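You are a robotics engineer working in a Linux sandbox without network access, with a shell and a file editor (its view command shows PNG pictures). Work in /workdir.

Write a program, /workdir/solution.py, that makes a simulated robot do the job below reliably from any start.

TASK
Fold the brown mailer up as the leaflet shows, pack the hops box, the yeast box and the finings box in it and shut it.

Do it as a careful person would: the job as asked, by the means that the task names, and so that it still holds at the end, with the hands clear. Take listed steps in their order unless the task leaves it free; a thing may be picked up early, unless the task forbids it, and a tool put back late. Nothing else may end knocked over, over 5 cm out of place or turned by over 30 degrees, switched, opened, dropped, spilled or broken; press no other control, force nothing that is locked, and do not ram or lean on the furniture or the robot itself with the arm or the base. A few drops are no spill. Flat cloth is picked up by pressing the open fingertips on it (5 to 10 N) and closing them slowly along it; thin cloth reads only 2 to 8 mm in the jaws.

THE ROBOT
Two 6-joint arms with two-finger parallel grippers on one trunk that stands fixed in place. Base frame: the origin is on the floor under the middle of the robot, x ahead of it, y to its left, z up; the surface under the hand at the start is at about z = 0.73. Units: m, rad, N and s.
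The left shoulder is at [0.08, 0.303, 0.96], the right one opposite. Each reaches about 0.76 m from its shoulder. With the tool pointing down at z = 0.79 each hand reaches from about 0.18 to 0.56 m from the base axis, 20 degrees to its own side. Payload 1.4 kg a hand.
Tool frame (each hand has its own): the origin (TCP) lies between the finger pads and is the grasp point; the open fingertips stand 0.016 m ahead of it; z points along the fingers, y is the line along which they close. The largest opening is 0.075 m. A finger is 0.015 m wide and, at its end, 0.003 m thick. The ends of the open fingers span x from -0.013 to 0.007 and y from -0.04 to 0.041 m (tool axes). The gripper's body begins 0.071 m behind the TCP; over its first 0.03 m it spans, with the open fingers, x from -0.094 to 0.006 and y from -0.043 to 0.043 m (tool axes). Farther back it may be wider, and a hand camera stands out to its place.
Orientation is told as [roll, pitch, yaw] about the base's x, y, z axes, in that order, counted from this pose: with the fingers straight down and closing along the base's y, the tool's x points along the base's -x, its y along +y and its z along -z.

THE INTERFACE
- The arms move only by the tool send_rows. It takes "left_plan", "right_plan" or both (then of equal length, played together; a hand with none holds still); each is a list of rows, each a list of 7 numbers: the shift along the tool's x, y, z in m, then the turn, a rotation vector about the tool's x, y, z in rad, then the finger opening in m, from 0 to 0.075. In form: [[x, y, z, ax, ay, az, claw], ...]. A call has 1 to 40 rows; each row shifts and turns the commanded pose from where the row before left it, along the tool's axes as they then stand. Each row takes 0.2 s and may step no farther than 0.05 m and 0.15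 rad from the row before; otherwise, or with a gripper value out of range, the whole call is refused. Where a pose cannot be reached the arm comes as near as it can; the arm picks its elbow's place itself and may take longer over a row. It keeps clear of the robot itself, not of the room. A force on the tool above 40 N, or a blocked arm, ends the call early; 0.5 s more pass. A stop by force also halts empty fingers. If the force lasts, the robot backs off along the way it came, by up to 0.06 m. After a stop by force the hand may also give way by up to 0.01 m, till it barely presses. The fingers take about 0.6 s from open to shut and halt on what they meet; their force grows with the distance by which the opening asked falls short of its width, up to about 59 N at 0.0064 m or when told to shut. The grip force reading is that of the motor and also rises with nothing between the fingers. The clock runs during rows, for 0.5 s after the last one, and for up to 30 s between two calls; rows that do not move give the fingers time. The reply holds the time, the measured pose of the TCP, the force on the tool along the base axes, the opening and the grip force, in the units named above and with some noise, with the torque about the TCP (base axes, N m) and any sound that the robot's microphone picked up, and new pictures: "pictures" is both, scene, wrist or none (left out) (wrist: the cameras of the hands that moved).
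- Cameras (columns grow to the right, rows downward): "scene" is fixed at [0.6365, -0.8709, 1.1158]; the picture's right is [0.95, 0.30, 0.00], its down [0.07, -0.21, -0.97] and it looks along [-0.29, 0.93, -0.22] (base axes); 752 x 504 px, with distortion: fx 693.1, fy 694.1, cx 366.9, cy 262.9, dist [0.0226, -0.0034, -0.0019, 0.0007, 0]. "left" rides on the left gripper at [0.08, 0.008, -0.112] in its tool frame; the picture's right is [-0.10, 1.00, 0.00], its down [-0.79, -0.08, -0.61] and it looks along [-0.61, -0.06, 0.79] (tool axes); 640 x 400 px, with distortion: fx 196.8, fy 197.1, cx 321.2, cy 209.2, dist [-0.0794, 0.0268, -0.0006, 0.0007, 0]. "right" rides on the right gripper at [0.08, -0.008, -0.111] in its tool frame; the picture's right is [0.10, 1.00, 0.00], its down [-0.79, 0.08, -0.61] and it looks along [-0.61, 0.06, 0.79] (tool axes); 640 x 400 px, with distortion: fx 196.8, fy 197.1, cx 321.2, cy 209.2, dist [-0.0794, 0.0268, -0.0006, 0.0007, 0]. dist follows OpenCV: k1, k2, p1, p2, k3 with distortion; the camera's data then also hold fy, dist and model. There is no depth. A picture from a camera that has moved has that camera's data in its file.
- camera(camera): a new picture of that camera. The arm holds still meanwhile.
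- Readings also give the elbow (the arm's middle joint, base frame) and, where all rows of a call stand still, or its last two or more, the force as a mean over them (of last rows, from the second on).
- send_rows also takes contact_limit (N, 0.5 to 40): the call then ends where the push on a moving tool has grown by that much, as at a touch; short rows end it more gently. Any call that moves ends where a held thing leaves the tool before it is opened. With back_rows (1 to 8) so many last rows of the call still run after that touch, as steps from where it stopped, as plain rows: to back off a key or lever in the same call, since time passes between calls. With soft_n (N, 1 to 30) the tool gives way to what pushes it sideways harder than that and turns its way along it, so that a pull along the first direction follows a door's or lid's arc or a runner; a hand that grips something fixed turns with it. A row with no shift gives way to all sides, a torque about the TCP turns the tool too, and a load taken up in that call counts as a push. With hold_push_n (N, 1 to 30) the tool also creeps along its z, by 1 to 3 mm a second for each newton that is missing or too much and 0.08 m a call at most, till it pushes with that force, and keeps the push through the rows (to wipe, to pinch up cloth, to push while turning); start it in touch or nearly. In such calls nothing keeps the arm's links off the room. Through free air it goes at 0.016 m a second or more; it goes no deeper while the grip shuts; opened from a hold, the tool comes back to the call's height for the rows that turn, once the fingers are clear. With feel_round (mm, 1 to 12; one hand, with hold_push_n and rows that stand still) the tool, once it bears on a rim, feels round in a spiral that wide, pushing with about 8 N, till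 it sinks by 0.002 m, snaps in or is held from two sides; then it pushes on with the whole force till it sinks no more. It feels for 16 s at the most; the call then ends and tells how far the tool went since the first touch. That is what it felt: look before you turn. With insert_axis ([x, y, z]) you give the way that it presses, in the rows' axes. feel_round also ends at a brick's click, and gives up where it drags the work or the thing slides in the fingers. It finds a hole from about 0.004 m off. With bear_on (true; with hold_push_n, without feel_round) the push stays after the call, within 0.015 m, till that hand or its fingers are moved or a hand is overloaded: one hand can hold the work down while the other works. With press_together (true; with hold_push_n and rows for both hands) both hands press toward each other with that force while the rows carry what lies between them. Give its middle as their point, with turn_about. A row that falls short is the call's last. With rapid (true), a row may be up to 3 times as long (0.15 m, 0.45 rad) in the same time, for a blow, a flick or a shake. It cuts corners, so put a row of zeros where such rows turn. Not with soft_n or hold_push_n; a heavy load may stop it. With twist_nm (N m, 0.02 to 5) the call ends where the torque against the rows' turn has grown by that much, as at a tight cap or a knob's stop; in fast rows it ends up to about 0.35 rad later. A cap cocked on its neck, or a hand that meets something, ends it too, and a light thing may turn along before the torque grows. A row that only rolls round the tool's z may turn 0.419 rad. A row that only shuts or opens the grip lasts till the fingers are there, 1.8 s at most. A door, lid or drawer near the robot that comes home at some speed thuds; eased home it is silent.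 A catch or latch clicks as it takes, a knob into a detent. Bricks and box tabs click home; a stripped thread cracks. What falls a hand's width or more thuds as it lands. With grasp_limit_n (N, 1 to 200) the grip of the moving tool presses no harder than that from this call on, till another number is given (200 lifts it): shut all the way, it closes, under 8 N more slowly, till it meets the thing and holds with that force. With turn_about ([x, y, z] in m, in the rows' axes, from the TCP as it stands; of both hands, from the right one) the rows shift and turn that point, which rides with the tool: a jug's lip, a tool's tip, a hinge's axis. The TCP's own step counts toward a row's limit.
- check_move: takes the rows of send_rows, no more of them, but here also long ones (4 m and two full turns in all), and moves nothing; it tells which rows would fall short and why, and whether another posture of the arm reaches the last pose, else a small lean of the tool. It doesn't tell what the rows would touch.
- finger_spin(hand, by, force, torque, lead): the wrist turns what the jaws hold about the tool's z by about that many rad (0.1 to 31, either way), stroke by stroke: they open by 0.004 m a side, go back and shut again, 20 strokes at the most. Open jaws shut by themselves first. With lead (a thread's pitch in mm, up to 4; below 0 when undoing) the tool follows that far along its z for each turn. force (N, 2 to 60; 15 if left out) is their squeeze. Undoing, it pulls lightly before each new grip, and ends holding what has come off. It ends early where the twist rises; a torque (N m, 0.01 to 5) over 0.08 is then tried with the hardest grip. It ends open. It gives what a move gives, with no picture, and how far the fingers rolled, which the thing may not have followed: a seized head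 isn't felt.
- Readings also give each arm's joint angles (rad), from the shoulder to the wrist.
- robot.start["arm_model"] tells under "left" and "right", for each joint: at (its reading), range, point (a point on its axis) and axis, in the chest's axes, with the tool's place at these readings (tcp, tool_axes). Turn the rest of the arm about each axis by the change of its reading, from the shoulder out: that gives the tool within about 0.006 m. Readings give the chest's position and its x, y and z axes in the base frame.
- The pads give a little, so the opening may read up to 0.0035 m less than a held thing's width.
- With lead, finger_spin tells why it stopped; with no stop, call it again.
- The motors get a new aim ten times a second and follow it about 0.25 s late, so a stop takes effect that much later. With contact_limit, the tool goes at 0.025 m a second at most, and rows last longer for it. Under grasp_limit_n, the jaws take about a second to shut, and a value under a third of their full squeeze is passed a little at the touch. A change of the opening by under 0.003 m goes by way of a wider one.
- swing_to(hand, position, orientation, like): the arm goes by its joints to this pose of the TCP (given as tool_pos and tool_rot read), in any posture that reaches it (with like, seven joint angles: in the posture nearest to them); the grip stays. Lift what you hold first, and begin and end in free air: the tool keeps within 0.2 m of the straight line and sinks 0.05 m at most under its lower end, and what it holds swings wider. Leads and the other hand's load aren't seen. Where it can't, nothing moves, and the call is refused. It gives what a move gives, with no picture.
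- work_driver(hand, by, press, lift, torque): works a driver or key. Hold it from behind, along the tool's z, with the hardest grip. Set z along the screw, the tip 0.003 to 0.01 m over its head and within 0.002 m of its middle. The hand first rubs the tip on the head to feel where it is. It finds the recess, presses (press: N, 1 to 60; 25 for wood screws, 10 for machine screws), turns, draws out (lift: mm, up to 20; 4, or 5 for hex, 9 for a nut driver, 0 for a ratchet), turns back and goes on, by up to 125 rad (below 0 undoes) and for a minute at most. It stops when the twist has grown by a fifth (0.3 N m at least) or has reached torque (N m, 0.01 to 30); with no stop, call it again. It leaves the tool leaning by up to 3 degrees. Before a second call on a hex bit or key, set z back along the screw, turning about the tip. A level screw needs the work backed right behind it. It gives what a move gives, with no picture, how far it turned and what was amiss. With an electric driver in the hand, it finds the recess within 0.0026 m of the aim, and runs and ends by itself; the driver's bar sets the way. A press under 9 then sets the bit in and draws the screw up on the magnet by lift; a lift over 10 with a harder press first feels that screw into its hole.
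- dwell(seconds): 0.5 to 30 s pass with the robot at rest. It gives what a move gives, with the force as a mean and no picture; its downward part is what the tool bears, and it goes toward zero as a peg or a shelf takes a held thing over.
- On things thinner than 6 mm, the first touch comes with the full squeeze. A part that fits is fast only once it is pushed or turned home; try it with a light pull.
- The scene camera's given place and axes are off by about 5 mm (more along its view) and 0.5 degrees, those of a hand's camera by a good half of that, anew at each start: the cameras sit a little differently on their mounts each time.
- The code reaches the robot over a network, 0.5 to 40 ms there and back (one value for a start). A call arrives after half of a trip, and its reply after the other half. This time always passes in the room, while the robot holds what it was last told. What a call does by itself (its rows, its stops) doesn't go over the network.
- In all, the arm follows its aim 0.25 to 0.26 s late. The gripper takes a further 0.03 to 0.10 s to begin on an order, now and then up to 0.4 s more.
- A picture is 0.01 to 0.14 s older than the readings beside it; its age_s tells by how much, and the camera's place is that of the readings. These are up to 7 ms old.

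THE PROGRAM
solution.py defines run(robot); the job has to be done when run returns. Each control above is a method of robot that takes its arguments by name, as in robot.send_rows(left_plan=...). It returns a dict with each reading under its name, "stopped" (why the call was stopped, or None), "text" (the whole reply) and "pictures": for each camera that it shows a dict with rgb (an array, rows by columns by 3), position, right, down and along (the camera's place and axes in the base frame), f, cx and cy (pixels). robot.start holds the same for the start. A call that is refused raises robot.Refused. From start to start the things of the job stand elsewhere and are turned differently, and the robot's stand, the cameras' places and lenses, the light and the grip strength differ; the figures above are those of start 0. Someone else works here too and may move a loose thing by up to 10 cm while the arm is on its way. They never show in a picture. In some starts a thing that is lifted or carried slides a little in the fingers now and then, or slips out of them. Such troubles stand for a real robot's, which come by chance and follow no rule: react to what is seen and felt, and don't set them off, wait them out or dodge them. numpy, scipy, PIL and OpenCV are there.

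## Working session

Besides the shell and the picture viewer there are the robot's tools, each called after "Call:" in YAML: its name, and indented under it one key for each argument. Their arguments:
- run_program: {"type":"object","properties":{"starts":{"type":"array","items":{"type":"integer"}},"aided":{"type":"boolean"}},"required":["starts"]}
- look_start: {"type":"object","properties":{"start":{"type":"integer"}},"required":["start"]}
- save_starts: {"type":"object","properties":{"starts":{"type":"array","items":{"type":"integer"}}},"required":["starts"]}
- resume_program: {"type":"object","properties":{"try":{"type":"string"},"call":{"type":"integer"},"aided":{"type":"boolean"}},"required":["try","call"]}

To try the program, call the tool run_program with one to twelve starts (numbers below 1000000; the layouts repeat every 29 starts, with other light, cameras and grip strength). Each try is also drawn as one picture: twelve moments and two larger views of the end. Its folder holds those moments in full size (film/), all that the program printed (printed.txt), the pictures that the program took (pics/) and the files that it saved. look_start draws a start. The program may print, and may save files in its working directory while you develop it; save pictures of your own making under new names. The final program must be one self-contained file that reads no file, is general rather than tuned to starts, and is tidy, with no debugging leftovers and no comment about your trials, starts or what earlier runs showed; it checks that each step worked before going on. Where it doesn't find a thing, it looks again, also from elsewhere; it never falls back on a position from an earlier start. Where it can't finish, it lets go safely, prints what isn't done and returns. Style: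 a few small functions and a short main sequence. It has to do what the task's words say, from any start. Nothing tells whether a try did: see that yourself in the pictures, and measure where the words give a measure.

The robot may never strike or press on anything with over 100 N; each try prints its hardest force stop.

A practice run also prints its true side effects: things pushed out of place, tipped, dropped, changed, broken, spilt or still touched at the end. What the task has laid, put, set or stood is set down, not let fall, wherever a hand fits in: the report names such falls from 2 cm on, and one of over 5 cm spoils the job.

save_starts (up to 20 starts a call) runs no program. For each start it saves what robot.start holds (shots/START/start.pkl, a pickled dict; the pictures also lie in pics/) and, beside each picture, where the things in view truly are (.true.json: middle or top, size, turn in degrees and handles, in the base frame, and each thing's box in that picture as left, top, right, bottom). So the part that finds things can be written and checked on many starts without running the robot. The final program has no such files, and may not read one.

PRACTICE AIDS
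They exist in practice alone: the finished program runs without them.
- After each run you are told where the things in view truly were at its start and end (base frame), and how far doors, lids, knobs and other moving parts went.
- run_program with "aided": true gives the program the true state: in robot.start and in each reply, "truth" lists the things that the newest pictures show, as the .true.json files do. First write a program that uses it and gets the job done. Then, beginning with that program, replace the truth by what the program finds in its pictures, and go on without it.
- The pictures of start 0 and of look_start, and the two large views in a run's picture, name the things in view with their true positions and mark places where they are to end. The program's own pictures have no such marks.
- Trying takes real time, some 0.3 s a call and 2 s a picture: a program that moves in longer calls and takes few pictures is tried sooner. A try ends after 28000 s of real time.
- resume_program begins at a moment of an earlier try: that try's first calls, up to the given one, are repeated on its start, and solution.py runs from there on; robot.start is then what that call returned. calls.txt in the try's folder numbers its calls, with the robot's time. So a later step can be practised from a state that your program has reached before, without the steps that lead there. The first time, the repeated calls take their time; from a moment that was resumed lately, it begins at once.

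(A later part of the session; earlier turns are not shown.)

```bash
cd /workdir; cat src/a_core.py; cat mk
```

```text
"""Fold the brown mailer, pack the three boxes in it and shut it.

Lengths are in mm and angles in degrees, except for joints (rad). The mailer's own axes are
u (toward the lid), v (to the left) and z (up from the table), from the middle of its base.
A side is +1 for left and -1 for right; most moves are written for the left and mirrored.
"""
import cv2
import numpy as np
from scipy.ndimage import map_coordinates
from scipy.optimize import least_squares
from scipy.spatial.transform import Rotation

LEFT, RIGHT = SIDES = (1, -1)
SIDE_NAME = {LEFT: "left", RIGHT: "right"}
TABLE_HEIGHT = 730.0


class Trouble(Exception):
    """A step that could not be brought to its end."""


# ---------------------------------------------------------------- geometry

def frame(origin=(0, 0, 0), axes=np.eye(3)):
    matrix = np.eye(4)
    matrix[:3, :3], matrix[:3, 3] = axes, origin
    return matrix


def turned(vector):
    return cv2.Rodrigues(np.asarray(vector, float))[0]


def nudge(six):
    """The frame of a shift (first three numbers) and a rotation vector (last three)."""
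    return frame(six[:3], turned(six[3:]))


def on_table(x, y, yaw):
    return frame((x, y, 0), turned((0, 0, np.radians(yaw))))


def carry(matrix, points):
    return np.asarray(points, float) @ matrix[:3, :3].T + matrix[:3, 3]


def difference(start, end):
    """Shift and rotation vector that lead from one frame to another, in the axes of the first."""
    step = np.linalg.inv(start) @ end
    return np.r_[step[:3, 3], Rotation.from_matrix(step[:3, :3]).as_rotvec()]


def cos(degrees):
    return np.cos(np.radians(degrees))


def sin(degrees):
    return np.sin(np.radians(degrees))


def blend(key, table):
    """The values of a table, interpolated between its keys."""
    return [np.interp(key, list(table), column) for column in zip(*table.values())]


def in_mm(position):
    """A position as the robot tells it, in mm and counted from the table top."""
    return np.asarray(position, float) * 1000 - (0, 0, TABLE_HEIGHT)


# ---------------------------------------------------------------- arms

FINGERS_DOWN = np.diag([-1.0, 1.0, -1.0])
TIP_TO_TCP = frame((0, 0, -16))
WRIST_TO_TIP = np.array([44, 0, 182.5])
JOINT_LOW = np.array([-2.583, -1.536, 0.45, -1.536, 0.035, -2.059])
JOINT_HIGH = np.array([3.019, 2.059, 3.054, 1.536, 3.107, 2.059])
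STIFFNESS = np.array([300, 300, 300, 20, 20, 10]) * 1000
FRICTION_LAG = np.array([0.5, 3, 1.5, 8, 7.5, 11]) / 1000
# Errors of an arm: joint offsets, place of its foot, place of its camera, sag and backlash.
TRIM_USUAL = np.r_[np.zeros(18), 4, 2, 8, 4, 2, 2, -1.3, -1, 0, -2.2, -2.1, -3.5] / 1000
TRIM_SPREAD = np.r_[0.02, 0.015, 0.015, [0.04] * 3, 12, 8, 6, 0.006, 0.006, 1e-4, [3] * 3, [0.006] * 3,
                    [0.008] * 4, [0.002] * 2, [0.001] * 6]


def hand_axes(yaw, lean, pitch):
    """Yaw turns the jaws, lean tilts the pads, and pitch swings the fingers in the pads' plane."""
    return Rotation.from_euler("ZXY", (yaw, lean, pitch), degrees=True).as_matrix() @ FINGERS_DOWN


def hand_frame(stop):
    """The fingertips' frame at a stop: x, y, z, yaw, lean, pitch, opening and the push (N) along x, y, z."""
    return frame(stop[:3], hand_axes(*stop[3:6]))


def opened(stop, opening):
    return np.r_[stop[:6], opening, stop[7:]]


def at_height(stop, z):
    """The same stop at another height, in free air."""
    return np.r_[stop[:2], z, stop[3:7], 0, 0, 0]


class Arm:
    """Kinematics of one arm, with the errors of its readings."""

    def __init__(self, side, reply):
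        self.side, self.name = side, SIDE_NAME[side]
        self.foot = frame((60, 300 * side, 960 - TABLE_HEIGHT))
        self.trim = TRIM_USUAL.copy()
        self.drive = np.zeros(6)
        self.read(reply)
        self.restart(self.opening)

    def forward(self, q):
        """The fingertips' frame at these joint angles, seen from the arm's foot."""
        links = (((0, 0, 0), (0, 0, -self.side * q[0])), ((20, 0, 0), (0, q[1], 0)),
                 ((0, 0, 264), (0, q[2], 0)), ((-60, 0, 245), (0, q[3], 0)),
                 ((0, 0, 74), (self.side * (np.pi / 2 - q[4]), 0, 0)), ((0, 0, 0), (0, 0, -self.side * q[5])))
        place, axes = np.zeros(3), np.eye(3)
        for offset, rotation in links:
            place, axes = place + axes @ offset, axes @ turned(rotation)
        return frame(place + axes @ WRIST_TO_TIP, axes)

    def inverse(self, tip):
        """The joint angles for a fingertip frame that is given from the arm's foot."""
        wrist, fingers, up = carry(tip, -WRIST_TO_TIP), tip[:3, 2], np.array([0, 0, 1.0])
        heading = np.arctan2(wrist[1], wrist[0])
        out = np.array([np.cos(heading), np.sin(heading), 0])
        sideways = np.arcsin(np.clip(fingers @ np.cross(up, out), -1, 1))
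        dip = np.arctan2(fingers @ out, fingers[2]) % (2 * np.pi)
        reach, height = wrist @ out - 20 - 74 * np.sin(dip), wrist[2] - 74 * np.cos(dip)
        upper, fore, kink = 264, np.hypot(60, 245), np.arctan2(60, 245)
        bend = np.arccos(np.clip((reach ** 2 + height ** 2 - upper ** 2 - fore ** 2) / (2 * upper * fore), -1, 1))
        shoulder = np.arctan2(reach, height) - np.arctan2(fore * np.sin(bend), upper + fore * np.cos(bend))
        unrolled = out * np.cos(dip) - up * np.sin(dip)
        roll = np.arctan2(np.cross(unrolled, tip[:3, 0]) @ fingers, unrolled @ tip[:3, 0])
        return np.array([-self.side * heading, shoulder, bend + kink, dip - shoulder - bend - kink,
                         np.pi / 2 + self.side * sideways, -self.side * roll])

    @staticmethod
    def joint_errors(q, drive, trim):
        dip = q[1] + q[2] + q[3]
        load = np.array([np.sin(q[1]), np.sin(q[1] + q[2]), np.sin(dip), -np.cos(q[4]) * np.cos(dip)])
        sag = trim[18:22] * load + np.r_[0, 0, trim[22:24]] * np.tanh(25 * load)
        return trim[:6] + np.r_[0, sag, 0] + trim[24:] * drive

    def true_tip(self, q, drive, trim):
        return self.foot @ nudge(trim[6:12]) @ self.forward(q + self.joint_errors(q, drive, trim))

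    def joints_for(self, stop):
        """The joint readings at which the fingertips truly are at a stop."""
        q = self.inverse(np.linalg.inv(self.foot @ nudge(self.trim[6:12])) @ hand_frame(stop))
        return q - self.joint_errors(q, self.drive, self.trim)

    def give(self, q, push):
        """How far the soft joints give when the fingertips push with this force."""
        if not push.any():
            return 0
        levers = np.array([self.forward(q + step)[:3, 3] for step in np.eye(6) / 1000]) - self.forward(q)[:3, 3]
        return levers * 1000 @ push / STIFFNESS

    def room(self, stop):
        """How far (rad) the joints stay from their limits at a stop."""
        q = self.joints_for(stop)
        return min((q - JOINT_LOW).min(), (JOINT_HIGH - q).min())

    def read(self, reply):
        axes = Rotation.from_euler("xyz", reply[self.name + "_tool_rot"]).as_matrix() @ FINGERS_DOWN
        self.told = frame(in_mm(reply[self.name + "_tool_pos"]), axes) @ np.linalg.inv(TIP_TO_TCP)
        self.q = self.inverse(np.linalg.inv(self.foot) @ self.told)
        self.opening = reply[self.name + "_gripper_width"] * 1000

    @property
    def tip(self):
        return self.true_tip(self.q, self.drive, self.trim)

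    def restart(self, opening):
        """Count the next rows from where the arm stands."""
        angles = Rotation.from_matrix(self.tip[:3, :3] @ FINGERS_DOWN).as_euler("ZXY", degrees=True)
        self.stop = np.r_[self.tip[:3, 3], angles, opening, 0, 0, 0]
        self.aim, self.sent = self.q, self.told @ TIP_TO_TCP

    def row(self, stop):
        """The row that leads on to a stop, aimed ahead by what the push and the joints' friction take."""
        q = self.joints_for(stop)
        self.drive = np.clip(self.drive + (q - self.aim) / 0.004, -1, 1)
        target = self.foot @ self.forward(q + FRICTION_LAG * self.drive + self.give(q, stop[7:])) @ TIP_TO_TCP
        step = difference(self.sent, target)
        self.stop, self.aim, self.sent = stop, q, target
        return np.r_[step[:3] / 1000, step[3:], np.clip(stop[6], 0, 75) / 1000].tolist()


class Picture:
    """A picture, with the camera's place as well as it is known."""

    def __init__(self, data, arm=None):
        self.rgb, self.arm = np.asarray(data["rgb"]), arm
        self.lens = np.array([[data["f"], 0, data["cx"]], [0, data.get("fy", data["f"]), data["cy"]], [0, 0, 1.0]])
        self.distortion = np.array(data.get("dist", np.zeros(5)), float)
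        self.mount = frame(in_mm(data["position"]), np.array([data["right"], data["down"], data["along"]]).T)
        self.logs = np.log(cv2.GaussianBlur(self.rgb.astype(np.float32), (0, 0), 0.7) + 6)
        if arm:
            self.mount = np.linalg.inv(arm.told) @ self.mount
            self.q, self.drive, self.opening = arm.q, arm.drive, arm.opening

    def camera(self, trim=None):
        if not self.arm:
            return self.mount
        trim = self.arm.trim if trim is None else trim
        return self.arm.true_tip(self.q, self.drive, trim) @ self.mount @ nudge(trim[12:18])

    def project(self, camera, points):
        seen = (points - camera[:3, 3]) @ camera[:3, :3]
        depth = np.maximum(seen[..., 2], 1.0)
        x, y = seen[..., 0] / depth, seen[..., 1] / depth
        k1, k2, p1, p2, k3 = self.distortion
        r = np.minimum(x * x + y * y, 6.0)
        gain = 1 + r * (k1 + r * (k2 + r * k3))
        x, y = x * gain + 2 * p1 * x * y + p2 * (r + 2 * x * x), y * gain + p1 * (r + 2 * y * y) + 2 * p2 * x * y
        return np.stack([x, y], -1) * np.diag(self.lens)[:2] + self.lens[:2, 2]

    def shows(self, pixels, border=4):
        return ((pixels > border) & (pixels < np.array(self.rgb.shape[1::-1]) - 1 - border)).all(-1)


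class Rig:
    """Both arms and the cameras."""

    def __init__(self, robot):
        self.robot, self.reply = robot, robot.start
        self.arms = {side: Arm(side, robot.start) for side in SIDES}

    def take(self, reply):
        self.reply = reply
        for arm in self.arms.values():
            arm.read(reply)

    def pictures(self):
        arms = {arm.name: arm for arm in self.arms.values()}
        return [Picture(data, arms.get(name)) for name, data in self.reply["pictures"].items()]

    def move(self, ways, speed=200, pictures="none", **options):
        """Lead each hand through its stops (ways: side -> stops), in step. False if that was cut short."""
        plans = {side: [] for side in ways}
        for stops in zip(*ways.values()):
            legs = [(side, self.arms[side].stop, np.asarray(stop, float)) for side, stop in zip(ways, stops)]
            count = int(max(max(np.linalg.norm((b - a)[:3]) / (0.2 * speed), np.abs(b - a)[3:6].sum() / 7)
                            + np.abs(b - a)[7:] @ (0.3, 0.3, 0.1)
                            for _, a, b in legs)) + 1
            for side, a, b in legs:
                for k in range(1, count + 1):
                    plans[side].append(self.arms[side].row(opened(a + (b - a) * k / count, b[6])))
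        total = len(next(iter(plans.values())))
        for first in range(0, total, 40):
            rows = {SIDE_NAME[side] + "_plan": plan[first:first + 40] for side, plan in plans.items()}
            self.take(self.robot.send_rows(pictures=pictures if first + 40 >= total else "none", **rows, **options))
            if self.reply["stopped"] or "out of reach" in self.reply["text"]:
                for side in ways:
                    self.arms[side].restart(self.arms[side].stop[6])
                return False
        return True

    def swing(self, side, stop):
        """Go to a stop in free air by the joints; this also fixes the pose that rows count from."""
        arm = self.arms[side]
        arm.row(opened(stop, arm.stop[6]))
        position = (arm.sent[:3, 3] + (0, 0, TABLE_HEIGHT)) / 1000
        angles = Rotation.from_matrix(arm.sent[:3, :3] @ FINGERS_DOWN).as_euler("xyz")
        self.take(self.robot.swing_to(hand=arm.name, position=position.tolist(), orientation=angles.tolist()))

    def wait(self, seconds):
        self.take(self.robot.dwell(seconds=seconds))
#!/bin/bash
cat /workdir/src/[a-z]_*.py /workdir/dev/$1.py > /workdir/solution.py; python -m py_compile /workdir/solution.py
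```

```bash
cd /workdir; cat src/b_card.py src/c_survey.py
```

```text
# ---------------------------------------------------------------- the mailer

def both_halves(half):
    return half + [(u, -v) for u, v in half[::-1]]


def cut_panels():
    """Each panel of the blank: its parent, a point of its crease, the way it extends, its outline."""
    panels = {
        "base": (None, (0, 0), (1, 0), both_halves([(61.4, 98.3), (-61.4, 98.3)])),
        "front": ("base", (-61.4, 0), (-1, 0), both_halves([(-61.4, 95), (-130.3, 95)])),
        "back": ("base", (61.4, 0), (1, 0), both_halves([(61.4, 95), (130.4, 95)])),
        "lid": ("back", (130.4, 0), (1, 0), both_halves([(130.4, 87), (250.1, 87)])),
        "tuck": ("lid", (250.1, 0), (1, 0), both_halves([(250.1, 83), (292, 82), (302, 79), (309, 72), (312, 62)]))}
    ear = [(64.5, 95), (64.5, 150), (68, 153.5), (113, 153.5), (126.5, 131), (129.5, 95)]
    inner = [(58, 174.3), (55.5, 242), (44, 242), (43, 245.5), (22, 245.5), (21, 242)]
    wing = [(134, 87), (137, 106), (146, 120), (162, 135), (182, 148), (222, 148), (243, 87)]
    for side in SIDES:
        for name, parent, crease, outline in (
                ("front ear", "front", 95, [(-u, v) for u, v in ear]),
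                ("back ear", "back", 95, ear),
                ("outer", "base", 98.3, [(62, 98.3), (62, 167.3), (-62, 167.3), (-62, 98.3)]),
                ("top", ("outer", side), 167.3, [(58, 167.3), (58, 174.3), (-58, 174.3), (-58, 167.3)]),
                ("inner", ("top", side), 174.3, inner + [(-u, v) for u, v in inner[::-1]]),
                ("wing", "lid", 87, wing)):
            panels[name, side] = parent, (0, crease * side), (0, side), [(u, v * side) for u, v in outline]
    return panels


def rim_of(outline, spacing=5):
    """Points along an outline and the outward direction at each."""
    corners = np.array(outline, float)
    sense = np.sign(cv2.contourArea(corners.astype(np.float32), oriented=True))
    points, normals = [], []
    for a, b in zip(corners, np.roll(corners, -1, 0)):
        length = np.linalg.norm(b - a)
        count = int(length / spacing) if length > 7.5 else 0
        for k in range(count):
            points.append((*(a + (b - a) * (k + 0.5) / count), 1.5))
            normals.append(np.array([b[1] - a[1], a[0] - b[0], 0]) * sense / length)
    return np.array(points), np.array(normals)


PANELS = cut_panels()
RIMS = {name: rim_of(panel[3]) for name, panel in PANELS.items()}
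HULLS = {name: rim_of(cv2.convexHull(np.float32(panel[3]))[:, 0], 7.5) for name, panel in PANELS.items()}
HULLS = {name: np.unique(np.c_[n, (p * n).sum(1)].round(4), axis=0) for name, (p, n) in HULLS.items()}


class Mailer:
    """Where the mailer lies (x, y, yaw) and how far each crease is folded."""

    def __init__(self, place, folds=None):
        self.place = np.array(place, float)
        self.folds = dict(folds or dict.fromkeys(PANELS, 0.0))

    def frames(self):
        """For each panel, the frame that takes it from the flat blank to where it is."""
        frames = {None: on_table(*self.place)}
        for name, (parent, crease, way, _) in PANELS.items():
            axes = turned(np.radians(self.folds[name]) * np.array([way[1], -way[0], 0]))
            pivot = np.array([*crease, 1.5])
            frames[name] = frames[parent] @ frame(pivot - axes @ pivot, axes)
        del frames[None]
        return frames

    def rims(self):
        """Points on the panels' rims, with the outward direction and the face's normal at each."""
        parts = [(carry(matrix, RIMS[name][0]), RIMS[name][1] @ matrix[:3, :3].T,
                  np.tile(matrix[:3, 2], (len(RIMS[name][0]), 1))) for name, matrix in self.frames().items()]
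        return [np.concatenate(column) for column in zip(*parts)]

    def hit(self, eye, points):
        """Whether the ray from the eye through each point meets card."""
        met = np.zeros(len(points), bool)
        for name, matrix in self.frames().items():
            start, rays = carry(np.linalg.inv(matrix), eye), (points - eye) @ matrix[:3, :3]
            reach = (1.5 - start[2]) / (rays[:, 2] + 1e-9)
            spots = start + rays * reach[:, None]
            met |= (reach > 0) & (spots @ HULLS[name][:, :3].T < HULLS[name][:, 3] + 0.5).all(1)
        return met

    def stop(self, side, u, v, z, yaw=0, lean=0, pitch=0, opening=0, finger=0, push=(0, 0, 0)):
        """A stop for a hand, given for the left side in the mailer's axes and mirrored for the right.

        With finger +1 or -1 the place is that of the pad on the hand's +y or -y side."""
        middle = np.array([u, v, z]) - hand_axes(yaw, lean, pitch)[:, 1] * finger * opening / 2
        place = carry(on_table(*self.place), middle * (1, side, 1))
        force = on_table(*self.place)[:3, :3] @ np.multiply(push, (1, side, 1))
        return np.r_[place, self.place[2] + yaw * side, lean * side, pitch, opening, force]


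# ---------------------------------------------------------------- seeing the card

class Edges:
    """The mailer's outline against the table, sought in a picture near where it is expected."""

    def __init__(self, picture, camera, mailer, search):
        points, outward, faces = mailer.rims()
        eye = camera[:3, 3]
        along = np.cross(outward, faces)
        beyond = np.cross(along, points - eye)
        beyond *= (np.sign((beyond * outward).sum(1)) / np.linalg.norm(beyond, axis=1))[:, None]
        offsets = faces * 1.5 * np.sign((faces * beyond).sum(1))[:, None]
        points = points + offsets
        pixels = picture.project(camera, points)
        chosen = np.flatnonzero(picture.shows(pixels))
        scale = np.linalg.norm(points - eye, axis=1)[:, None] / picture.lens[0, 0]
        for margin in (1, 4):
            chosen = chosen[~mailer.hit(eye, (points + beyond * margin * scale)[chosen])]
        points, pixels = points[chosen], pixels[chosen]
        across = (picture.project(camera, points + along[chosen]) - pixels)[:, ::-1] * (1, -1)
        sense = np.sign(((picture.project(camera, points + beyond[chosen]) - pixels) * across).sum(1))
        across *= (sense / (np.linalg.norm(across, axis=1) + 1e-9))[:, None]
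        shift, found = self.seek(picture, pixels, across, search)
        self.picture, self.expected, self.index = picture, chosen, chosen[found]
        self.offsets, self.across = offsets[self.index], across[found]
        self.pixels = (pixels + shift[:, None] * across)[found]

    @staticmethod
    def seek(picture, pixels, across, search):
        """Along each line, the sharpest step from the darker, redder card to the table."""
        steps = np.arange(-search - 4, search + 4.01, 0.5)
        spots = pixels[:, None] + steps[None, :, None] * across[:, None]
        red, green, blue = (map_coordinates(picture.logs[..., k], [spots[..., 1], spots[..., 0]], order=1,
                                            mode="nearest") for k in range(3))
        warmth, redness = red - blue, red - green
        likely = (warmth[:, 16:] > 0.2) & (warmth[:, :-16] > 0.25) & (redness[:, :-16] - redness[:, 16:] > 0.03)
        slope = green[:, 10:-6] - green[:, 6:-10]
        rows, best = np.arange(len(pixels)), np.where(likely, slope, 0)[:, 1:-1].argmax(1) + 1
        before, peak, after = slope[rows, best - 1], slope[rows, best], slope[rows, best + 1]
        fine = np.clip(0.25 * (before - after) / (before - 2 * peak + after - 1e-9), -0.25, 0.25)
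        return steps[8:-8][best] + fine, likely[rows, best] & (peak > 0.06)

    def misses(self, camera, points):
        """How far (pixels) the rim points are from the edges that were found."""
        pixels = self.picture.project(camera, points[self.index] + self.offsets)
        return ((pixels - self.pixels) * self.across).sum(1)


def robust_fit(misses, values, usual, spread, noise, outlier=1, rounds=4):
    """Values that make the misses small, heeding outliers little, and their covariance."""
    for _ in range(rounds):
        now = misses(values)
        slopes = np.array([(misses(values + step) - now) / step.sum() for step in np.diag(spread * 1e-3)]).T
        weights = 1 / (noise ** 2 + (now / outlier) ** 2)
        covariance = np.linalg.inv(slopes.T @ (slopes * weights[:, None]) + np.diag(spread ** -2.0))
        values = values - covariance @ (slopes.T @ (weights * now) + (values - usual) / spread ** 2)
    return values, covariance


def place_camera(picture, mailer):
    """Where the camera truly is, going by the flat blank: its frame, the covariance, the edges that agree."""
    camera, points, error = picture.camera(), mailer.rims()[0], np.zeros(6)
    for search in (24, 16, 10, 6, 4, 3):
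        edges = Edges(picture, camera @ nudge(error), mailer, search)
        spread = np.r_[[12] * 3, [0.05] * 3] * (0.45 if search > 6 else 1)
        error, covariance = robust_fit(lambda x: edges.misses(camera @ nudge(x), points), error, 0, spread,
                                       max(0.5, search / 6), rounds=6)
    camera = camera @ nudge(error)
    return camera, covariance, int((np.abs(edges.misses(camera, points)) < 1).sum())


def finger_marks(picture):
    """Points on the fingertips, in the hand's frame, with the pixels at which they show."""
    for finger in (1, -1):
        mark = np.array([7.2, finger * (picture.opening / 2 + 1.1), -3])
        x, y = np.round(picture.project(picture.mount, mark)).astype(int) - 14
        crop = cv2.resize(picture.rgb[y:y + 28, x:x + 28].max(2).astype(np.float32), None, fx=5, fy=5,
                          interpolation=cv2.INTER_CUBIC)
        dark, light = np.percentile(crop[-20:], 8), np.median(crop[:50])
        mask = crop < (dark + light) / 2
        top = np.argmax(mask.sum(1) >= 6)
        if light > 2 * dark and 5 < top < 120 and 6 <= mask[top + 6].sum() < 40:
            yield mark, np.array([x, y]) + (np.array([np.flatnonzero(mask[top + 6]).mean(), top]) - 2) / 5


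def calibrate(rig, mailer, sightings):
    """Fit both arms' errors and the blank's place to pictures of the flat blank.

    A sighting is a picture, the camera's frame in the mailer's axes and that frame's covariance."""
    arms, size = list(rig.arms.values()), len(TRIM_USUAL)
    slack = np.diag(np.r_[[0.4] * 3, [0.0015] * 3] ** 2)
    weights = [np.linalg.cholesky(np.linalg.inv(4 * covariance + slack)).T for _, _, covariance in sightings]
    marks = [(picture, *mark) for picture, _, _ in sightings if picture.opening > 70 for mark in finger_marks(picture)]

    def misses(values):
        trims = {arm: TRIM_USUAL + TRIM_SPREAD * values[k * size:(k + 1) * size] for k, arm in enumerate(arms)}
        blank = on_table(*(mailer.place + values[-3:]))
        views = [weight @ difference(blank @ camera, picture.camera(trims[picture.arm]))
                 for (picture, camera, _), weight in zip(sightings, weights)]
        tips = [(picture.project(picture.mount @ nudge(trims[picture.arm][12:18]), mark) - pixel) / 0.5
                for picture, mark, pixel in marks]
        return np.concatenate(views + tips)

    values = np.concatenate([(arm.trim - TRIM_USUAL) / TRIM_SPREAD for arm in arms] + [np.zeros(3)])
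    for outlier in (30, 6, 3, 2.5):
        values, _ = robust_fit(misses, values, 0, np.r_[np.ones(2 * size), 50, 50, 10], 1, outlier, rounds=1)
    for k, arm in enumerate(arms):
        arm.trim = TRIM_USUAL + TRIM_SPREAD * values[k * size:(k + 1) * size]
    quality = np.median(np.abs(misses(values)))
    mailer.place += values[-3:]
    return quality


# Views of the flat blank: a sideways shift of both hands, then x, y, z, yaw, lean and pitch of the left one.
SURVEY = ((0, -30, 170, 170, 0, -10, 0), (-80, 20, 140, 90, -80, 0, -25), (-90, 60, 140, 130, -40, -20, -20),
          (-70, -30, 140, 80, 20, -30, 0), (0, 30, 150, 70, -90, 10, 0), (80, 80, 150, 90, 0, -25, -15),
          (90, -20, 140, 130, -70, -15, -10), (70, 40, 140, 80, -20, 0, 8), (0, -20, 150, 70, 10, -5, -25),
          (0, 50, 170, 150, -60, 15, 5))


def survey(rig, mailer):
    """Look at the flat blank from many postures, to learn where the hands truly are."""
    anchor = Mailer((np.clip(mailer.place[0], 330, 360), np.clip(mailer.place[1], -50, 50), 0))
    sightings = []
    for shift, u, v, z, *angles in SURVEY:
        stops = {side: anchor.stop(side, u, v + shift * side, z, *angles, opening=75) for side in SIDES}
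        rig.move({side: [stop] * 2 for side, stop in stops.items()}, pictures="wrist")
        for picture in rig.pictures():
            camera, covariance, agreeing = place_camera(picture, mailer)
            if agreeing > 80:
                sightings.append((picture, np.linalg.inv(on_table(*mailer.place)) @ camera, covariance))
    print(len(sightings), calibrate(rig, mailer, sightings))
```

```bash
cd /workdir; cat src/d_moves.py src/e_fold.py src/z_dev.py
```

```text
# ---------------------------------------------------------------- basic moves

TRAVEL_HEIGHT = 130


def way_to(rig, side, stop, height=TRAVEL_HEIGHT):
    """Stops that lead up, across and down to a stop."""
    now = rig.arms[side].stop
    return [at_height(now, max(now[2], height)), at_height(stop, max(stop[2], height)), stop]


def travel(rig, stops, height=TRAVEL_HEIGHT, **options):
    return rig.move({side: way_to(rig, side, stop, height) for side, stop in stops.items()}, **options)


def rest_stop(side):
    return Mailer((0, 0, 0)).stop(side, 330, 290, 170, -35, 0, -10, 75)


def across(mailer, side, u, v, yaw=0, finger=1, pitch=-15):
    """Stops for a finger that works across the crease at (u, v): so far out from it, so high, leaning so."""
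    out = hand_axes(yaw, 0, 0)[:2, 1] * finger

    def stop(distance, z, lean, opening=0, inward=0, down=0):
        return mailer.stop(side, *((u, v) + out * distance), z, yaw, lean * finger, pitch, opening, finger,
                           (*(-out * inward), -down))
    return stop


def land(rig, stops, height=TRAVEL_HEIGHT):
    """Set the fingertips down at these stops; how much higher than expected each hand finds its ground."""
    travel(rig, {side: at_height(stop, stop[2] + 10) for side, stop in stops.items()}, height)
    rig.move({side: [np.r_[at_height(stop, stop[2] - 0.5)[:7], 0, 0, -4]] for side, stop in stops.items()}, speed=20)
    return {side: np.eye(10)[2] * (rig.arms[side].tip[2, 3] - stop[2]) for side, stop in stops.items()}


def lift_edge(rig, side, flap, length, hold, angle=44, force=10):
    """Bend a flap up off the table by friction on its edge, while the other hand holds the card down."""
    def stop(turn, down):
        return flap(length * cos(turn), length * sin(turn) + 1, 0.6 * turn - 11, 60, force * cos(turn),
                    force * sin(turn) + down) + ground[side]

    ground = land(rig, {side: flap(length + 3, 1, -11, 70), -side: hold})
    rig.move({side: [flap(length - 3, 1, -11, 60, 3, 6) + ground[side], stop(0, 7)], -side: [hold + ground[-side]] * 2})
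    rig.move({side: [stop(0, down) for down in (5, 3, 1, -1)]
              + [stop(turn, -1) for turn in (2, 5, *np.linspace(9, angle, 7))]}, speed=30)
    show(rig, D.m, "lifted", side)
    rig.move({side: [flap(length, length * sin(angle), -11, 70), flap(length + 15, length * sin(angle), -11, 70)]})
    return ground


def hold_down(rig, side, hold, height=TRAVEL_HEIGHT):
    rig.move({side: [hold + land(rig, {side: hold}, height)[side]]})


# ---------------------------------------------------------------- folding

TIPPING_PLACE = (410, 0, 0)
WORK_PLACE = (360, 0, 0)


def slide(rig, mailer, place):
    """Drag the blank toward a place, under the fingertips of both hands."""
    def stop(side, at, z, push=(0, 0, 0)):
        return np.r_[Mailer(at).stop(side, 0, 135, z, -50, 0, -10)[:7], push]

    def drag(side):
        way = (stop(side, place, 0) - stop(side, mailer.place, 0))[:2]
        push = (*(way * 4 / (np.linalg.norm(way) + 3)), -5)
        return [stop(side, at, 4, push) + ground[side] for at in np.linspace(mailer.place, beyond, 5)] + [
            stop(side, beyond, 5), stop(side, beyond, 30)]

    beyond = mailer.place + 1.3 * (np.array(place) - mailer.place)
    ground = land(rig, {side: stop(side, mailer.place, 4) for side in SIDES})
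    rig.move({side: drag(side) for side in SIDES}, speed=70)


def at_lid(mailer, side, wall, lid, along, v, lean, pitch, opening, under=0, push=(0, 0, 0)):
    """A stop for jaws that come at the lid from its side, for these slopes of back wall and lid.

    Lean and pitch count as if the lid lay flat; the lower pad is so far under its outer face."""
    u = 61.4 + 69 * cos(wall) + along * cos(lid) + (under + 1.5) * sin(lid)
    z = 1.5 + 69 * sin(wall) + along * sin(lid) - (under + 1.5) * cos(lid)
    angles = Rotation.from_euler("YXY", (-lid, lean, pitch), degrees=True).as_euler("ZXY", degrees=True)
    return mailer.stop(side, u, v, z, *angles, opening, 1, push)


def raise_lid(rig, mailer, side):
    """Lift a wing's edge, slide a finger under it, raise the lid by it and take the wing in the jaws."""
    def under_wing(turn):
        lean, pitch = np.interp(turn, (10, 55), (-62, -75)), np.interp(turn, (10, 55), (-15, 25))
        return at_lid(mailer, side, turn, turn, 76, 96, lean, pitch, 50, -3)

    hold = mailer.stop(-side, 200, 115, 4, -20, -8, -32, push=(0, 0, -17))
    lift_edge(rig, side, across(mailer, side, 200, 87, pitch=-32), 61, hold, 40)
    rig.move({-side: [at_height(hold, 40)]}, pictures="both")
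    show(rig, mailer, "wing")
    hold = on_base(mailer, -side, -8)
    ground = land(rig, {side: at_lid(mailer, side, 0, 0, 76, 157, -62, -15, 50, -3.5), -side: hold}, 50)
    rig.move({side: [at_lid(mailer, side, 0, 0, 76, v, -62, -15, 50, -4.5) + ground[side] for v in (157, 98)],
              -side: [hold + ground[-side]] * 2}, speed=50)
    rig.move({side: [under_wing(turn) for turn in np.linspace(5, 58, 8)] + [holding_wing(mailer, side, 53, 60, 15)] * 5})
    show(rig, mailer, "pinched", side)


def holding_wing(mailer, side, wall, lid, wing, force=0):
    push = (-force * sin(wall), 0, force * cos(wall))
    return opened(at_lid(mailer, side, wall, lid, 76, 96, wing - 90, 25, 3, -9 * sin(wing), push), 0)


def on_base(mailer, side, u):
    return mailer.stop(side, u, 65, 4.5, -90, 0, -30, 66, push=(0, 0, -11))


def on_side_flap(mailer, side):
    return mailer.stop(side, 10, 195, 5, -80, 0, -35, 66, push=(0, 0, -12))


def stand_back_wall(rig, mailer, side):
    """By the wing, fold the back wall far over, from where it springs back nearly upright."""
    hold_down(rig, -side, on_side_flap(mailer, -side), 25)
    rig.move({side: [holding_wing(mailer, side, *step) for step in
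                     ((70, 70, 12, 2), (90, 90, 5, 2), (108, 108, -5, 3), (122, 114, -15, 4), (138, 106, -15, 6))]}, speed=60)
    rig.wait(10)
    rig.move({side: [rig.arms[side].stop]}, pictures="both")
    show(rig, mailer, "over %s" % rig.reply[SIDE_NAME[side] + "_ft_force"], side)
    rig.move({side: [holding_wing(mailer, side, wall, wall, -5) for wall in (120, 100, 82)]})
    rig.move({side: [opened(rig.arms[side].stop, 75)] * 3 + [at_lid(mailer, side, 82, 82, 110, 175, -85, 20, 75, 36)]})


def raise_front_wall(rig, mailer, side):
    """Tip the blank back by its lid, take the front wall between open jaws and bend it up with them."""
    def tipping(slope, off=0):
        return on_lid(mailer, -side, slope, slope + mailer.folds["lid"], 60, 55, off)

    def flap(*where):
        return across(mailer, side, -61.4, 50, -90, -1, -28)(*where)

    def holding(turn):
        return flap(50 * cos(turn), 2 + 50 * sin(turn), turn - 90)

    wall = mailer.folds["back"]
    travel(rig, {-side: tipping(wall, 25), side: flap(79, 18, -28, 75)})
    rig.move({-side: [tipping(slope) for slope in np.linspace(wall, 45, 4)]}, speed=60, pictures="both")
    show(rig, mailer, "tipped", -side)
    rig.move({side: [flap(68, 17, -32, 75), flap(42, 19, -38, 75)]
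              + [flap(*blend(opening, {0: (27, 36), 40: (41, 21), 75: (42, 19)}), -38, opening)
                 for opening in (66, 57, 48, 40, 32, 24, 16, 8, 0, 0, 0)]}, speed=100, pictures="both")
    show(rig, mailer, "pinched", side)
    rig.move({-side: [tipping(60), tipping(wall, 25), rest_stop(-side)], side: [holding(55)] * 3}, speed=100)
    mailer.place = np.array(WORK_PLACE, float)
    rig.move({side: [holding(turn) for turn in (80, 95, 108)]}, speed=60, pictures="both")
    show(rig, mailer, "bent", side)
    rig.wait(4)
    rig.move({side: [holding(80), holding(60)] + [flap(35, 42, -30, 20)] * 2 + [flap(45, 85, -20, 20)]}, speed=100)


def stand_front_wall(rig, mailer, side, force=7):
    """Fold the front wall far over, from where it springs back upright."""
    def behind(turn, force=0):
        return flap(56 * cos(turn) + 5 * sin(turn), 1.5 + 56 * sin(turn) - 4 * cos(turn), -10, 0,
                    force * sin(turn + 20), -force * cos(turn + 20))

    flap = across(mailer, side, -61.4, 22, -90, -1, -20)
    slope = mailer.folds["front"]
    travel(rig, {side: flap(69 * cos(slope) + 20, 54 * sin(slope) - 8, -4)}, 90)
    rig.move({side: [behind(turn, 2 * (turn > 80)) for turn in np.linspace(slope - 10, 130, 9)]
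              + [behind(140, force)]}, speed=60)
    rig.wait(10)
    rig.move({side: [behind(140, force)]}, pictures="both")
    show(rig, mailer, "over %s" % rig.reply[SIDE_NAME[side] + "_ft_force"], side, -side)
    rig.move({side: [behind(turn) for turn in (135, 115, 95, 72)] + [at_height(behind(72), 100)]}, speed=100, pictures="both")
    show(rig, mailer, "stood")


def astride(mailer, side):
    """A stop that presses the card down on both sides of where a side's ears stand."""
    return mailer.stop(side, 0, 88, 4.5, 0, 1, -18, 66, push=(0, 0, -11))


def fold_back_ear(rig, mailer, side):
    """Sweep a back ear round to its wall, from where it springs back square."""
    def beside_ear(turn, radius=46):
        out, inward = radius * cos(turn) + 4.5 * sin(turn), radius * sin(turn) - 4.5 * cos(turn)
        u, z = 61.4 + 20 * cos(wall) - inward * sin(wall), 1.5 + 20 * sin(wall) + inward * cos(wall)
        return mailer.stop(side, u, 95 + out, max(z, 16), *blend(turn, {0: (5, -55, -10), 140: (30, -30, -22)}))

    wall = mailer.folds["back"]
    travel(rig, {side: beside_ear(-15, 90)}, 90)
    rig.move({side: [beside_ear(turn) for turn in np.linspace(-25, 156, 13)]}, speed=100, pictures="both")
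    show(rig, mailer, "ear", side)
    rig.wait(7)
    rig.move({side: [beside_ear(turn) for turn in (140, 120, 100, 80)] + [beside_ear(65, 70), at_height(beside_ear(70, 85), 90)]})


def fold_front_ear(rig, mailer, side):
    """Take a front ear in the jaws, turn it round to its wall and back till it stands square."""
    def on_ear(turn, opening=0, height=46):
        yaw = 90 - max(turn, 25)
        out, inward = 36 * cos(turn), 36 * sin(turn)
        u, z = inward * sin(wall) - height * cos(wall) - 61.4, 1.5 + inward * cos(wall) + height * sin(wall)
        angles = Rotation.from_euler("YZY", (wall - 90, yaw, -12), degrees=True).as_euler("ZXY", degrees=True)
        return mailer.stop(side, u, 95 + out, z, *angles, opening)

    wall = min(mailer.folds["front"], 84)
    travel(rig, {side: on_ear(5, 60, 85)}, 100)
    rig.move({side: [on_ear(5, 60), on_ear(10, 30), on_ear(20, 10)] + [on_ear(25)] * 2
              + [on_ear(turn) for turn in np.linspace(40, 160, 9)]}, speed=100, pictures="both")
    show(rig, mailer, "ear", side)
    rig.wait(7)
    rig.move({side: [on_ear(turn) for turn in np.linspace(145, 88, 5)] + [on_ear(88, 40)] * 3 + [on_ear(88, 40, 90)]})


def on_lid(mailer, side, wall, lid, along, v, off=0):
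    """A stop for fingertips on the lid's inner face, or so far off it, for these slopes of back wall and lid."""
    u, z = 57 + 69 * cos(wall) + along * cos(lid) - off * sin(lid), 3 + 69 * sin(wall) + along * sin(lid) + off * cos(lid)
    return mailer.stop(side, u, v, z, -45, 0, -40)


def roll_side(rig, mailer, side):
    """Raise a side flap and roll it over the ears till its tabs click, while the other hand holds the lid."""
    def under_flap(turn, force=0.6):
        lean, below, opening = blend(turn, {15: (-52, 20, 0), 35: (-44, 14, 0), 60: (-35, 6, 50), 85: (-22, 3, 70)})
        return mailer.stop(side, -3, 98.3 + 127 * cos(turn) + below * sin(turn), 1.5 + 127 * sin(turn) - below * cos(turn),
                           0, lean, -25, opening, -1, (0, -force * sin(turn), force * cos(turn)))

    def on_inner_wall(turn):
        lean, opening, radius = blend(turn, {110: (-20, 70, 52), 150: (-12, 70, 44), 180: (-18, 68, 42),
                                             200: (-14, 56, 46), 225: (-7, 44, 48), 250: (0, 28, 50), 270: (0, 10, 52)})
        return mailer.stop(side, -3, 91.3 + radius * cos(turn) + 2 * sin(turn), 70.5 + radius * sin(turn) - 3 * cos(turn),
                           0, lean, -28, opening, -1, (0, -1.5 * max(sin(turn), 0), 2 * cos(turn)))

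    def on_wall(z, opening=0, force=0):
        return mailer.stop(side, -3, 96, z, 0, 0, -28, opening, push=(0, 0, -force))

    hold = rig.arms[-side].stop
    travel(rig, {side: mailer.stop(side, -3, 262, 20, 0, -52, -25)}, 100)
    rig.move({-side: [at_lid(mailer, -side, 88, 80, 95, 83, -90, 16, 0, -1.5)]}, speed=60, pictures="both")
    show(rig, mailer, "tilted", -side)
    rig.move({side: [under_flap(16, 0)]}, speed=80)
    rig.move({side: [under_flap(26), under_flap(32)], -side: [at_height(hold, hold[2]), hold]}, speed=60, pictures="both")
    show(rig, mailer, "under", -side)
    rig.move({side: [under_flap(turn) for turn in np.linspace(40, 95, 8)]}, speed=100)
    rig.move({side: [on_inner_wall(turn) for turn in (110, 130, 150, 170, *np.linspace(185, 265, 10))] + [on_wall(17)] * 5},
             speed=50, pictures="both", grasp_limit_n=25)
    show(rig, mailer, "pinch", side)
    rig.move({side: [on_wall(17, 0, 16)]}, pictures="both")
    show(rig, mailer, "down %s" % rig.reply[SIDE_NAME[side] + "_ft_force"], side)
    rig.move({side: [on_wall(17, 40)] * 3 + [on_wall(90, 40)]}, pictures="both", grasp_limit_n=200)
    show(rig, mailer, "free", side)
    for force in (6, 12):
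        hold_down(rig, side, mailer.stop(side, -12, 92.5, 73.5, 0, 0, -20, push=(0, 0, -force)), 90)
        rig.move({side: [rig.arms[side].stop]}, pictures="both")
        show(rig, mailer, "top %s" % rig.reply[SIDE_NAME[side] + "_ft_force"], side)
    rig.move({side: [on_wall(110)]}, pictures="both")
    show(rig, mailer, "free", side)


def holding_lid(mailer, side, wall, lid, push=(0, 0, 0)):
    return at_lid(mailer, side, wall, lid, 90, 58, -90, 25, 0, -1.5, push)


def around_lid(mailer, side, wall, lid, v, opening):
    """A stop for jaws that have the lid's plane midway between them."""
    place = at_lid(mailer, side, wall, lid, 90, v, -90, 25, 0, -1.5)[:3]
    angles = at_lid(mailer, side, wall, 84 - opening / 10, 90, v, opening / 7 - 90, 25, 0)[3:6]
    return np.r_[place, angles, opening, 0, 0, 0]


def hold_by_lid(rig, mailer, side):
    """Take the lid in the jaws, stand the back wall upright and press the mailer on the table by it."""
    slopes = {0: (90, 84), 75: (mailer.folds["back"], mailer.folds["back"] + mailer.folds["lid"])}
    travel(rig, {side: around_lid(mailer, side, *slopes[75], 170, 75)})
    rig.move({side: [around_lid(mailer, side, *blend(opening, slopes), 58, opening)
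                     for opening in (*np.linspace(75, 0, 8), 0, 0)]}, speed=120)
    mailer.place = np.array(WORK_PLACE, float)
    rig.move({side: [holding_lid(mailer, side, 90, 84), holding_lid(mailer, side, 89, 82, (0, 0, -9))]}, speed=60, pictures="both")
    mailer.folds.update(back=90, lid=-8)
    show(rig, mailer, "lid held", side)


def release_lid(rig, mailer, side):
    rig.move({side: [holding_lid(mailer, side, 86, 84)] + [around_lid(mailer, side, 84, 82, 58, 75)] * 2
              + [around_lid(mailer, side, 78, 74, v, 75) for v in (70, 170)]})

# ---- dev
LOCAL=False
import os,pickle,time,traceback
np.set_printoptions(precision=1,suppress=True,linewidth=220)
START=int(os.getcwd().split('start')[-1].split('/')[0]) if 'start' in os.getcwd() else -1
TN={'front wall':'front','back wall':'back','lid':'lid','tuck flap':'tuck'}
for _s in SIDES:
    for _a,_b in (('front ear','front ear'),('back ear','back ear'),('outer wall','outer'),('wall top','top'),('inner wall','inner'),('lid wing','wing')): TN[SIDE_NAME[_s]+' '+_a]=(_b,_s)
def short(k): return k[:2].upper() if isinstance(k,str) else SIDE_NAME[k[1]][0]+''.join(w[0] for w in k[0].split())
class D:
    log=[];folds=dict.fromkeys(PANELS,0.0);place=np.zeros(3);tilt=0;z=0;sounds=[];n=0;things={};seen=set()
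_take=Rig.take
def take(self,reply):
    _take(self,reply);D.n+=1
    if 'truth' in reply:
        D.seen=set()
        for t in reply['truth']:
            n=t['name'].replace('brown mailer ','');D.things[n]=t
            if n in TN: D.folds[TN[n]]=t['now'];D.seen.add(TN[n])
            if n=='brown mailer': D.place=np.array([t['centre'][0]*1000,t['centre'][1]*1000,(t['yaw']+270)%360-180]);D.tilt=t['tilt'];D.z=t['centre'][2]*1000-731
    extra=[l for l in reply['text'].split('\n') if l and not l.startswith(('t:','left_','right_','chest','left joints','right joints','stops so far'))]
    if extra: print('   #%d'%D.n,' / '.join(extra)[:200])
    D.log.append(dict(n=D.n,t=reply['t'],folds=dict(D.folds),place=D.place,tilt=D.tilt,z=D.z,pictures=[p for p in self.pictures() if not p.__dict__.pop('logs') is None],tips={s:a.tip for s,a in self.arms.items()},stops={s:a.stop for s,a in self.arms.items()},lag={s:a.aim-a.q for s,a in self.arms.items()},opening={s:a.opening for s,a in self.arms.items()},force={s:reply[a.name+'_ft_force'] for s,a in self.arms.items()},things=dict(D.things)))
Rig.take=take
def show(rig,m,tag,*sides):
    M=np.linalg.inv(on_table(*m.place));out=[]
    for s in sides:
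        a=rig.arms[s];out.append('%s e%s w%.1f'%(a.name[0],(M[:3,:3]@(a.tip[:3,3]-a.stop[:3])).round(0).astype(int),a.opening))
    d=np.r_[carry(M,[*D.place[:2],0])[:2],D.place[2]-m.place[2]].round(0).astype(int)
    print(D.n,tag,*out,'m',d,*(['tilt',D.tilt,'z%.0f'%D.z] if D.tilt or abs(D.z)>1 else []),' '.join('%s%s%.0f'%(short(k),'=' if k in D.seen else '~',v) for k,v in D.folds.items() if abs(v)>0.9))
def keep(rig,m):
    if not LOCAL: pickle.dump(({s:a.__dict__ for s,a in rig.arms.items()},D.folds,m.__dict__),open('/workdir/cache/state_%d_%d.pkl'%(START,D.n),'wb'));print('kept',D.n)


def restore(robot,n):
    rig=Rig(robot);m=Mailer((0,0,0));A,D.folds,m.__dict__=pickle.load(open('/workdir/cache/state_%d_%d.pkl'%(START,n),'rb'))
    for s in SIDES: rig.arms[s].__dict__.update(A[s])
    D.n=n-1;rig.take(robot.start);return rig,m


def sync(m): m.place=D.place.copy();m.folds=dict(D.folds)
def begin(robot):
    rig=Rig(robot);D.n=-1;rig.take(robot.start);m=Mailer(D.place)
    for s in sorted(SIDES,key=lambda s:-s*rig.arms[s].stop[1]): rig.swing(s,np.array([340,260*s,180,0,0,0,75.,0,0,0]))
    f='/workdir/cache/cal_%d.pkl'%START
    if os.path.exists(f):
        tr,m.place=pickle.load(open(f,'rb'))
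        for s in SIDES: rig.arms[s].trim=tr[s]
    else:
        survey(rig,m)
        G=on_table(*D.place)@np.linalg.inv(on_table(*m.place[:2],D.place[2]))
        for a in rig.arms.values(): a.trim[6:8]+=G[:2,3]
        m.place[:2]=D.place[:2]
        pickle.dump(({s:a.trim for s,a in rig.arms.items()},m.place),open(f,'wb'))
    return rig,m
def run(robot):
    try: trial(robot)
    except Exception: traceback.print_exc()
    pickle.dump(D.log,open('log.pkl','wb')) if False else pickle.dump([{**e,'pictures':[dict(rgb=p.rgb,lens=p.lens,distortion=p.distortion,mount=p.camera(),name=p.arm.name if p.arm else 'scene') for p in e['pictures']]} for e in D.log],open('log.pkl','wb'))


def look(rig,m,tag='look'):
    rig.move({s:[at_height(rig.arms[s].stop,max(rig.arms[s].stop[2],100)),m.stop(s,-70,200,190,-50,0,-35,75)] for s in SIDES},pictures='both');show(rig,m,tag);sync(m)
```

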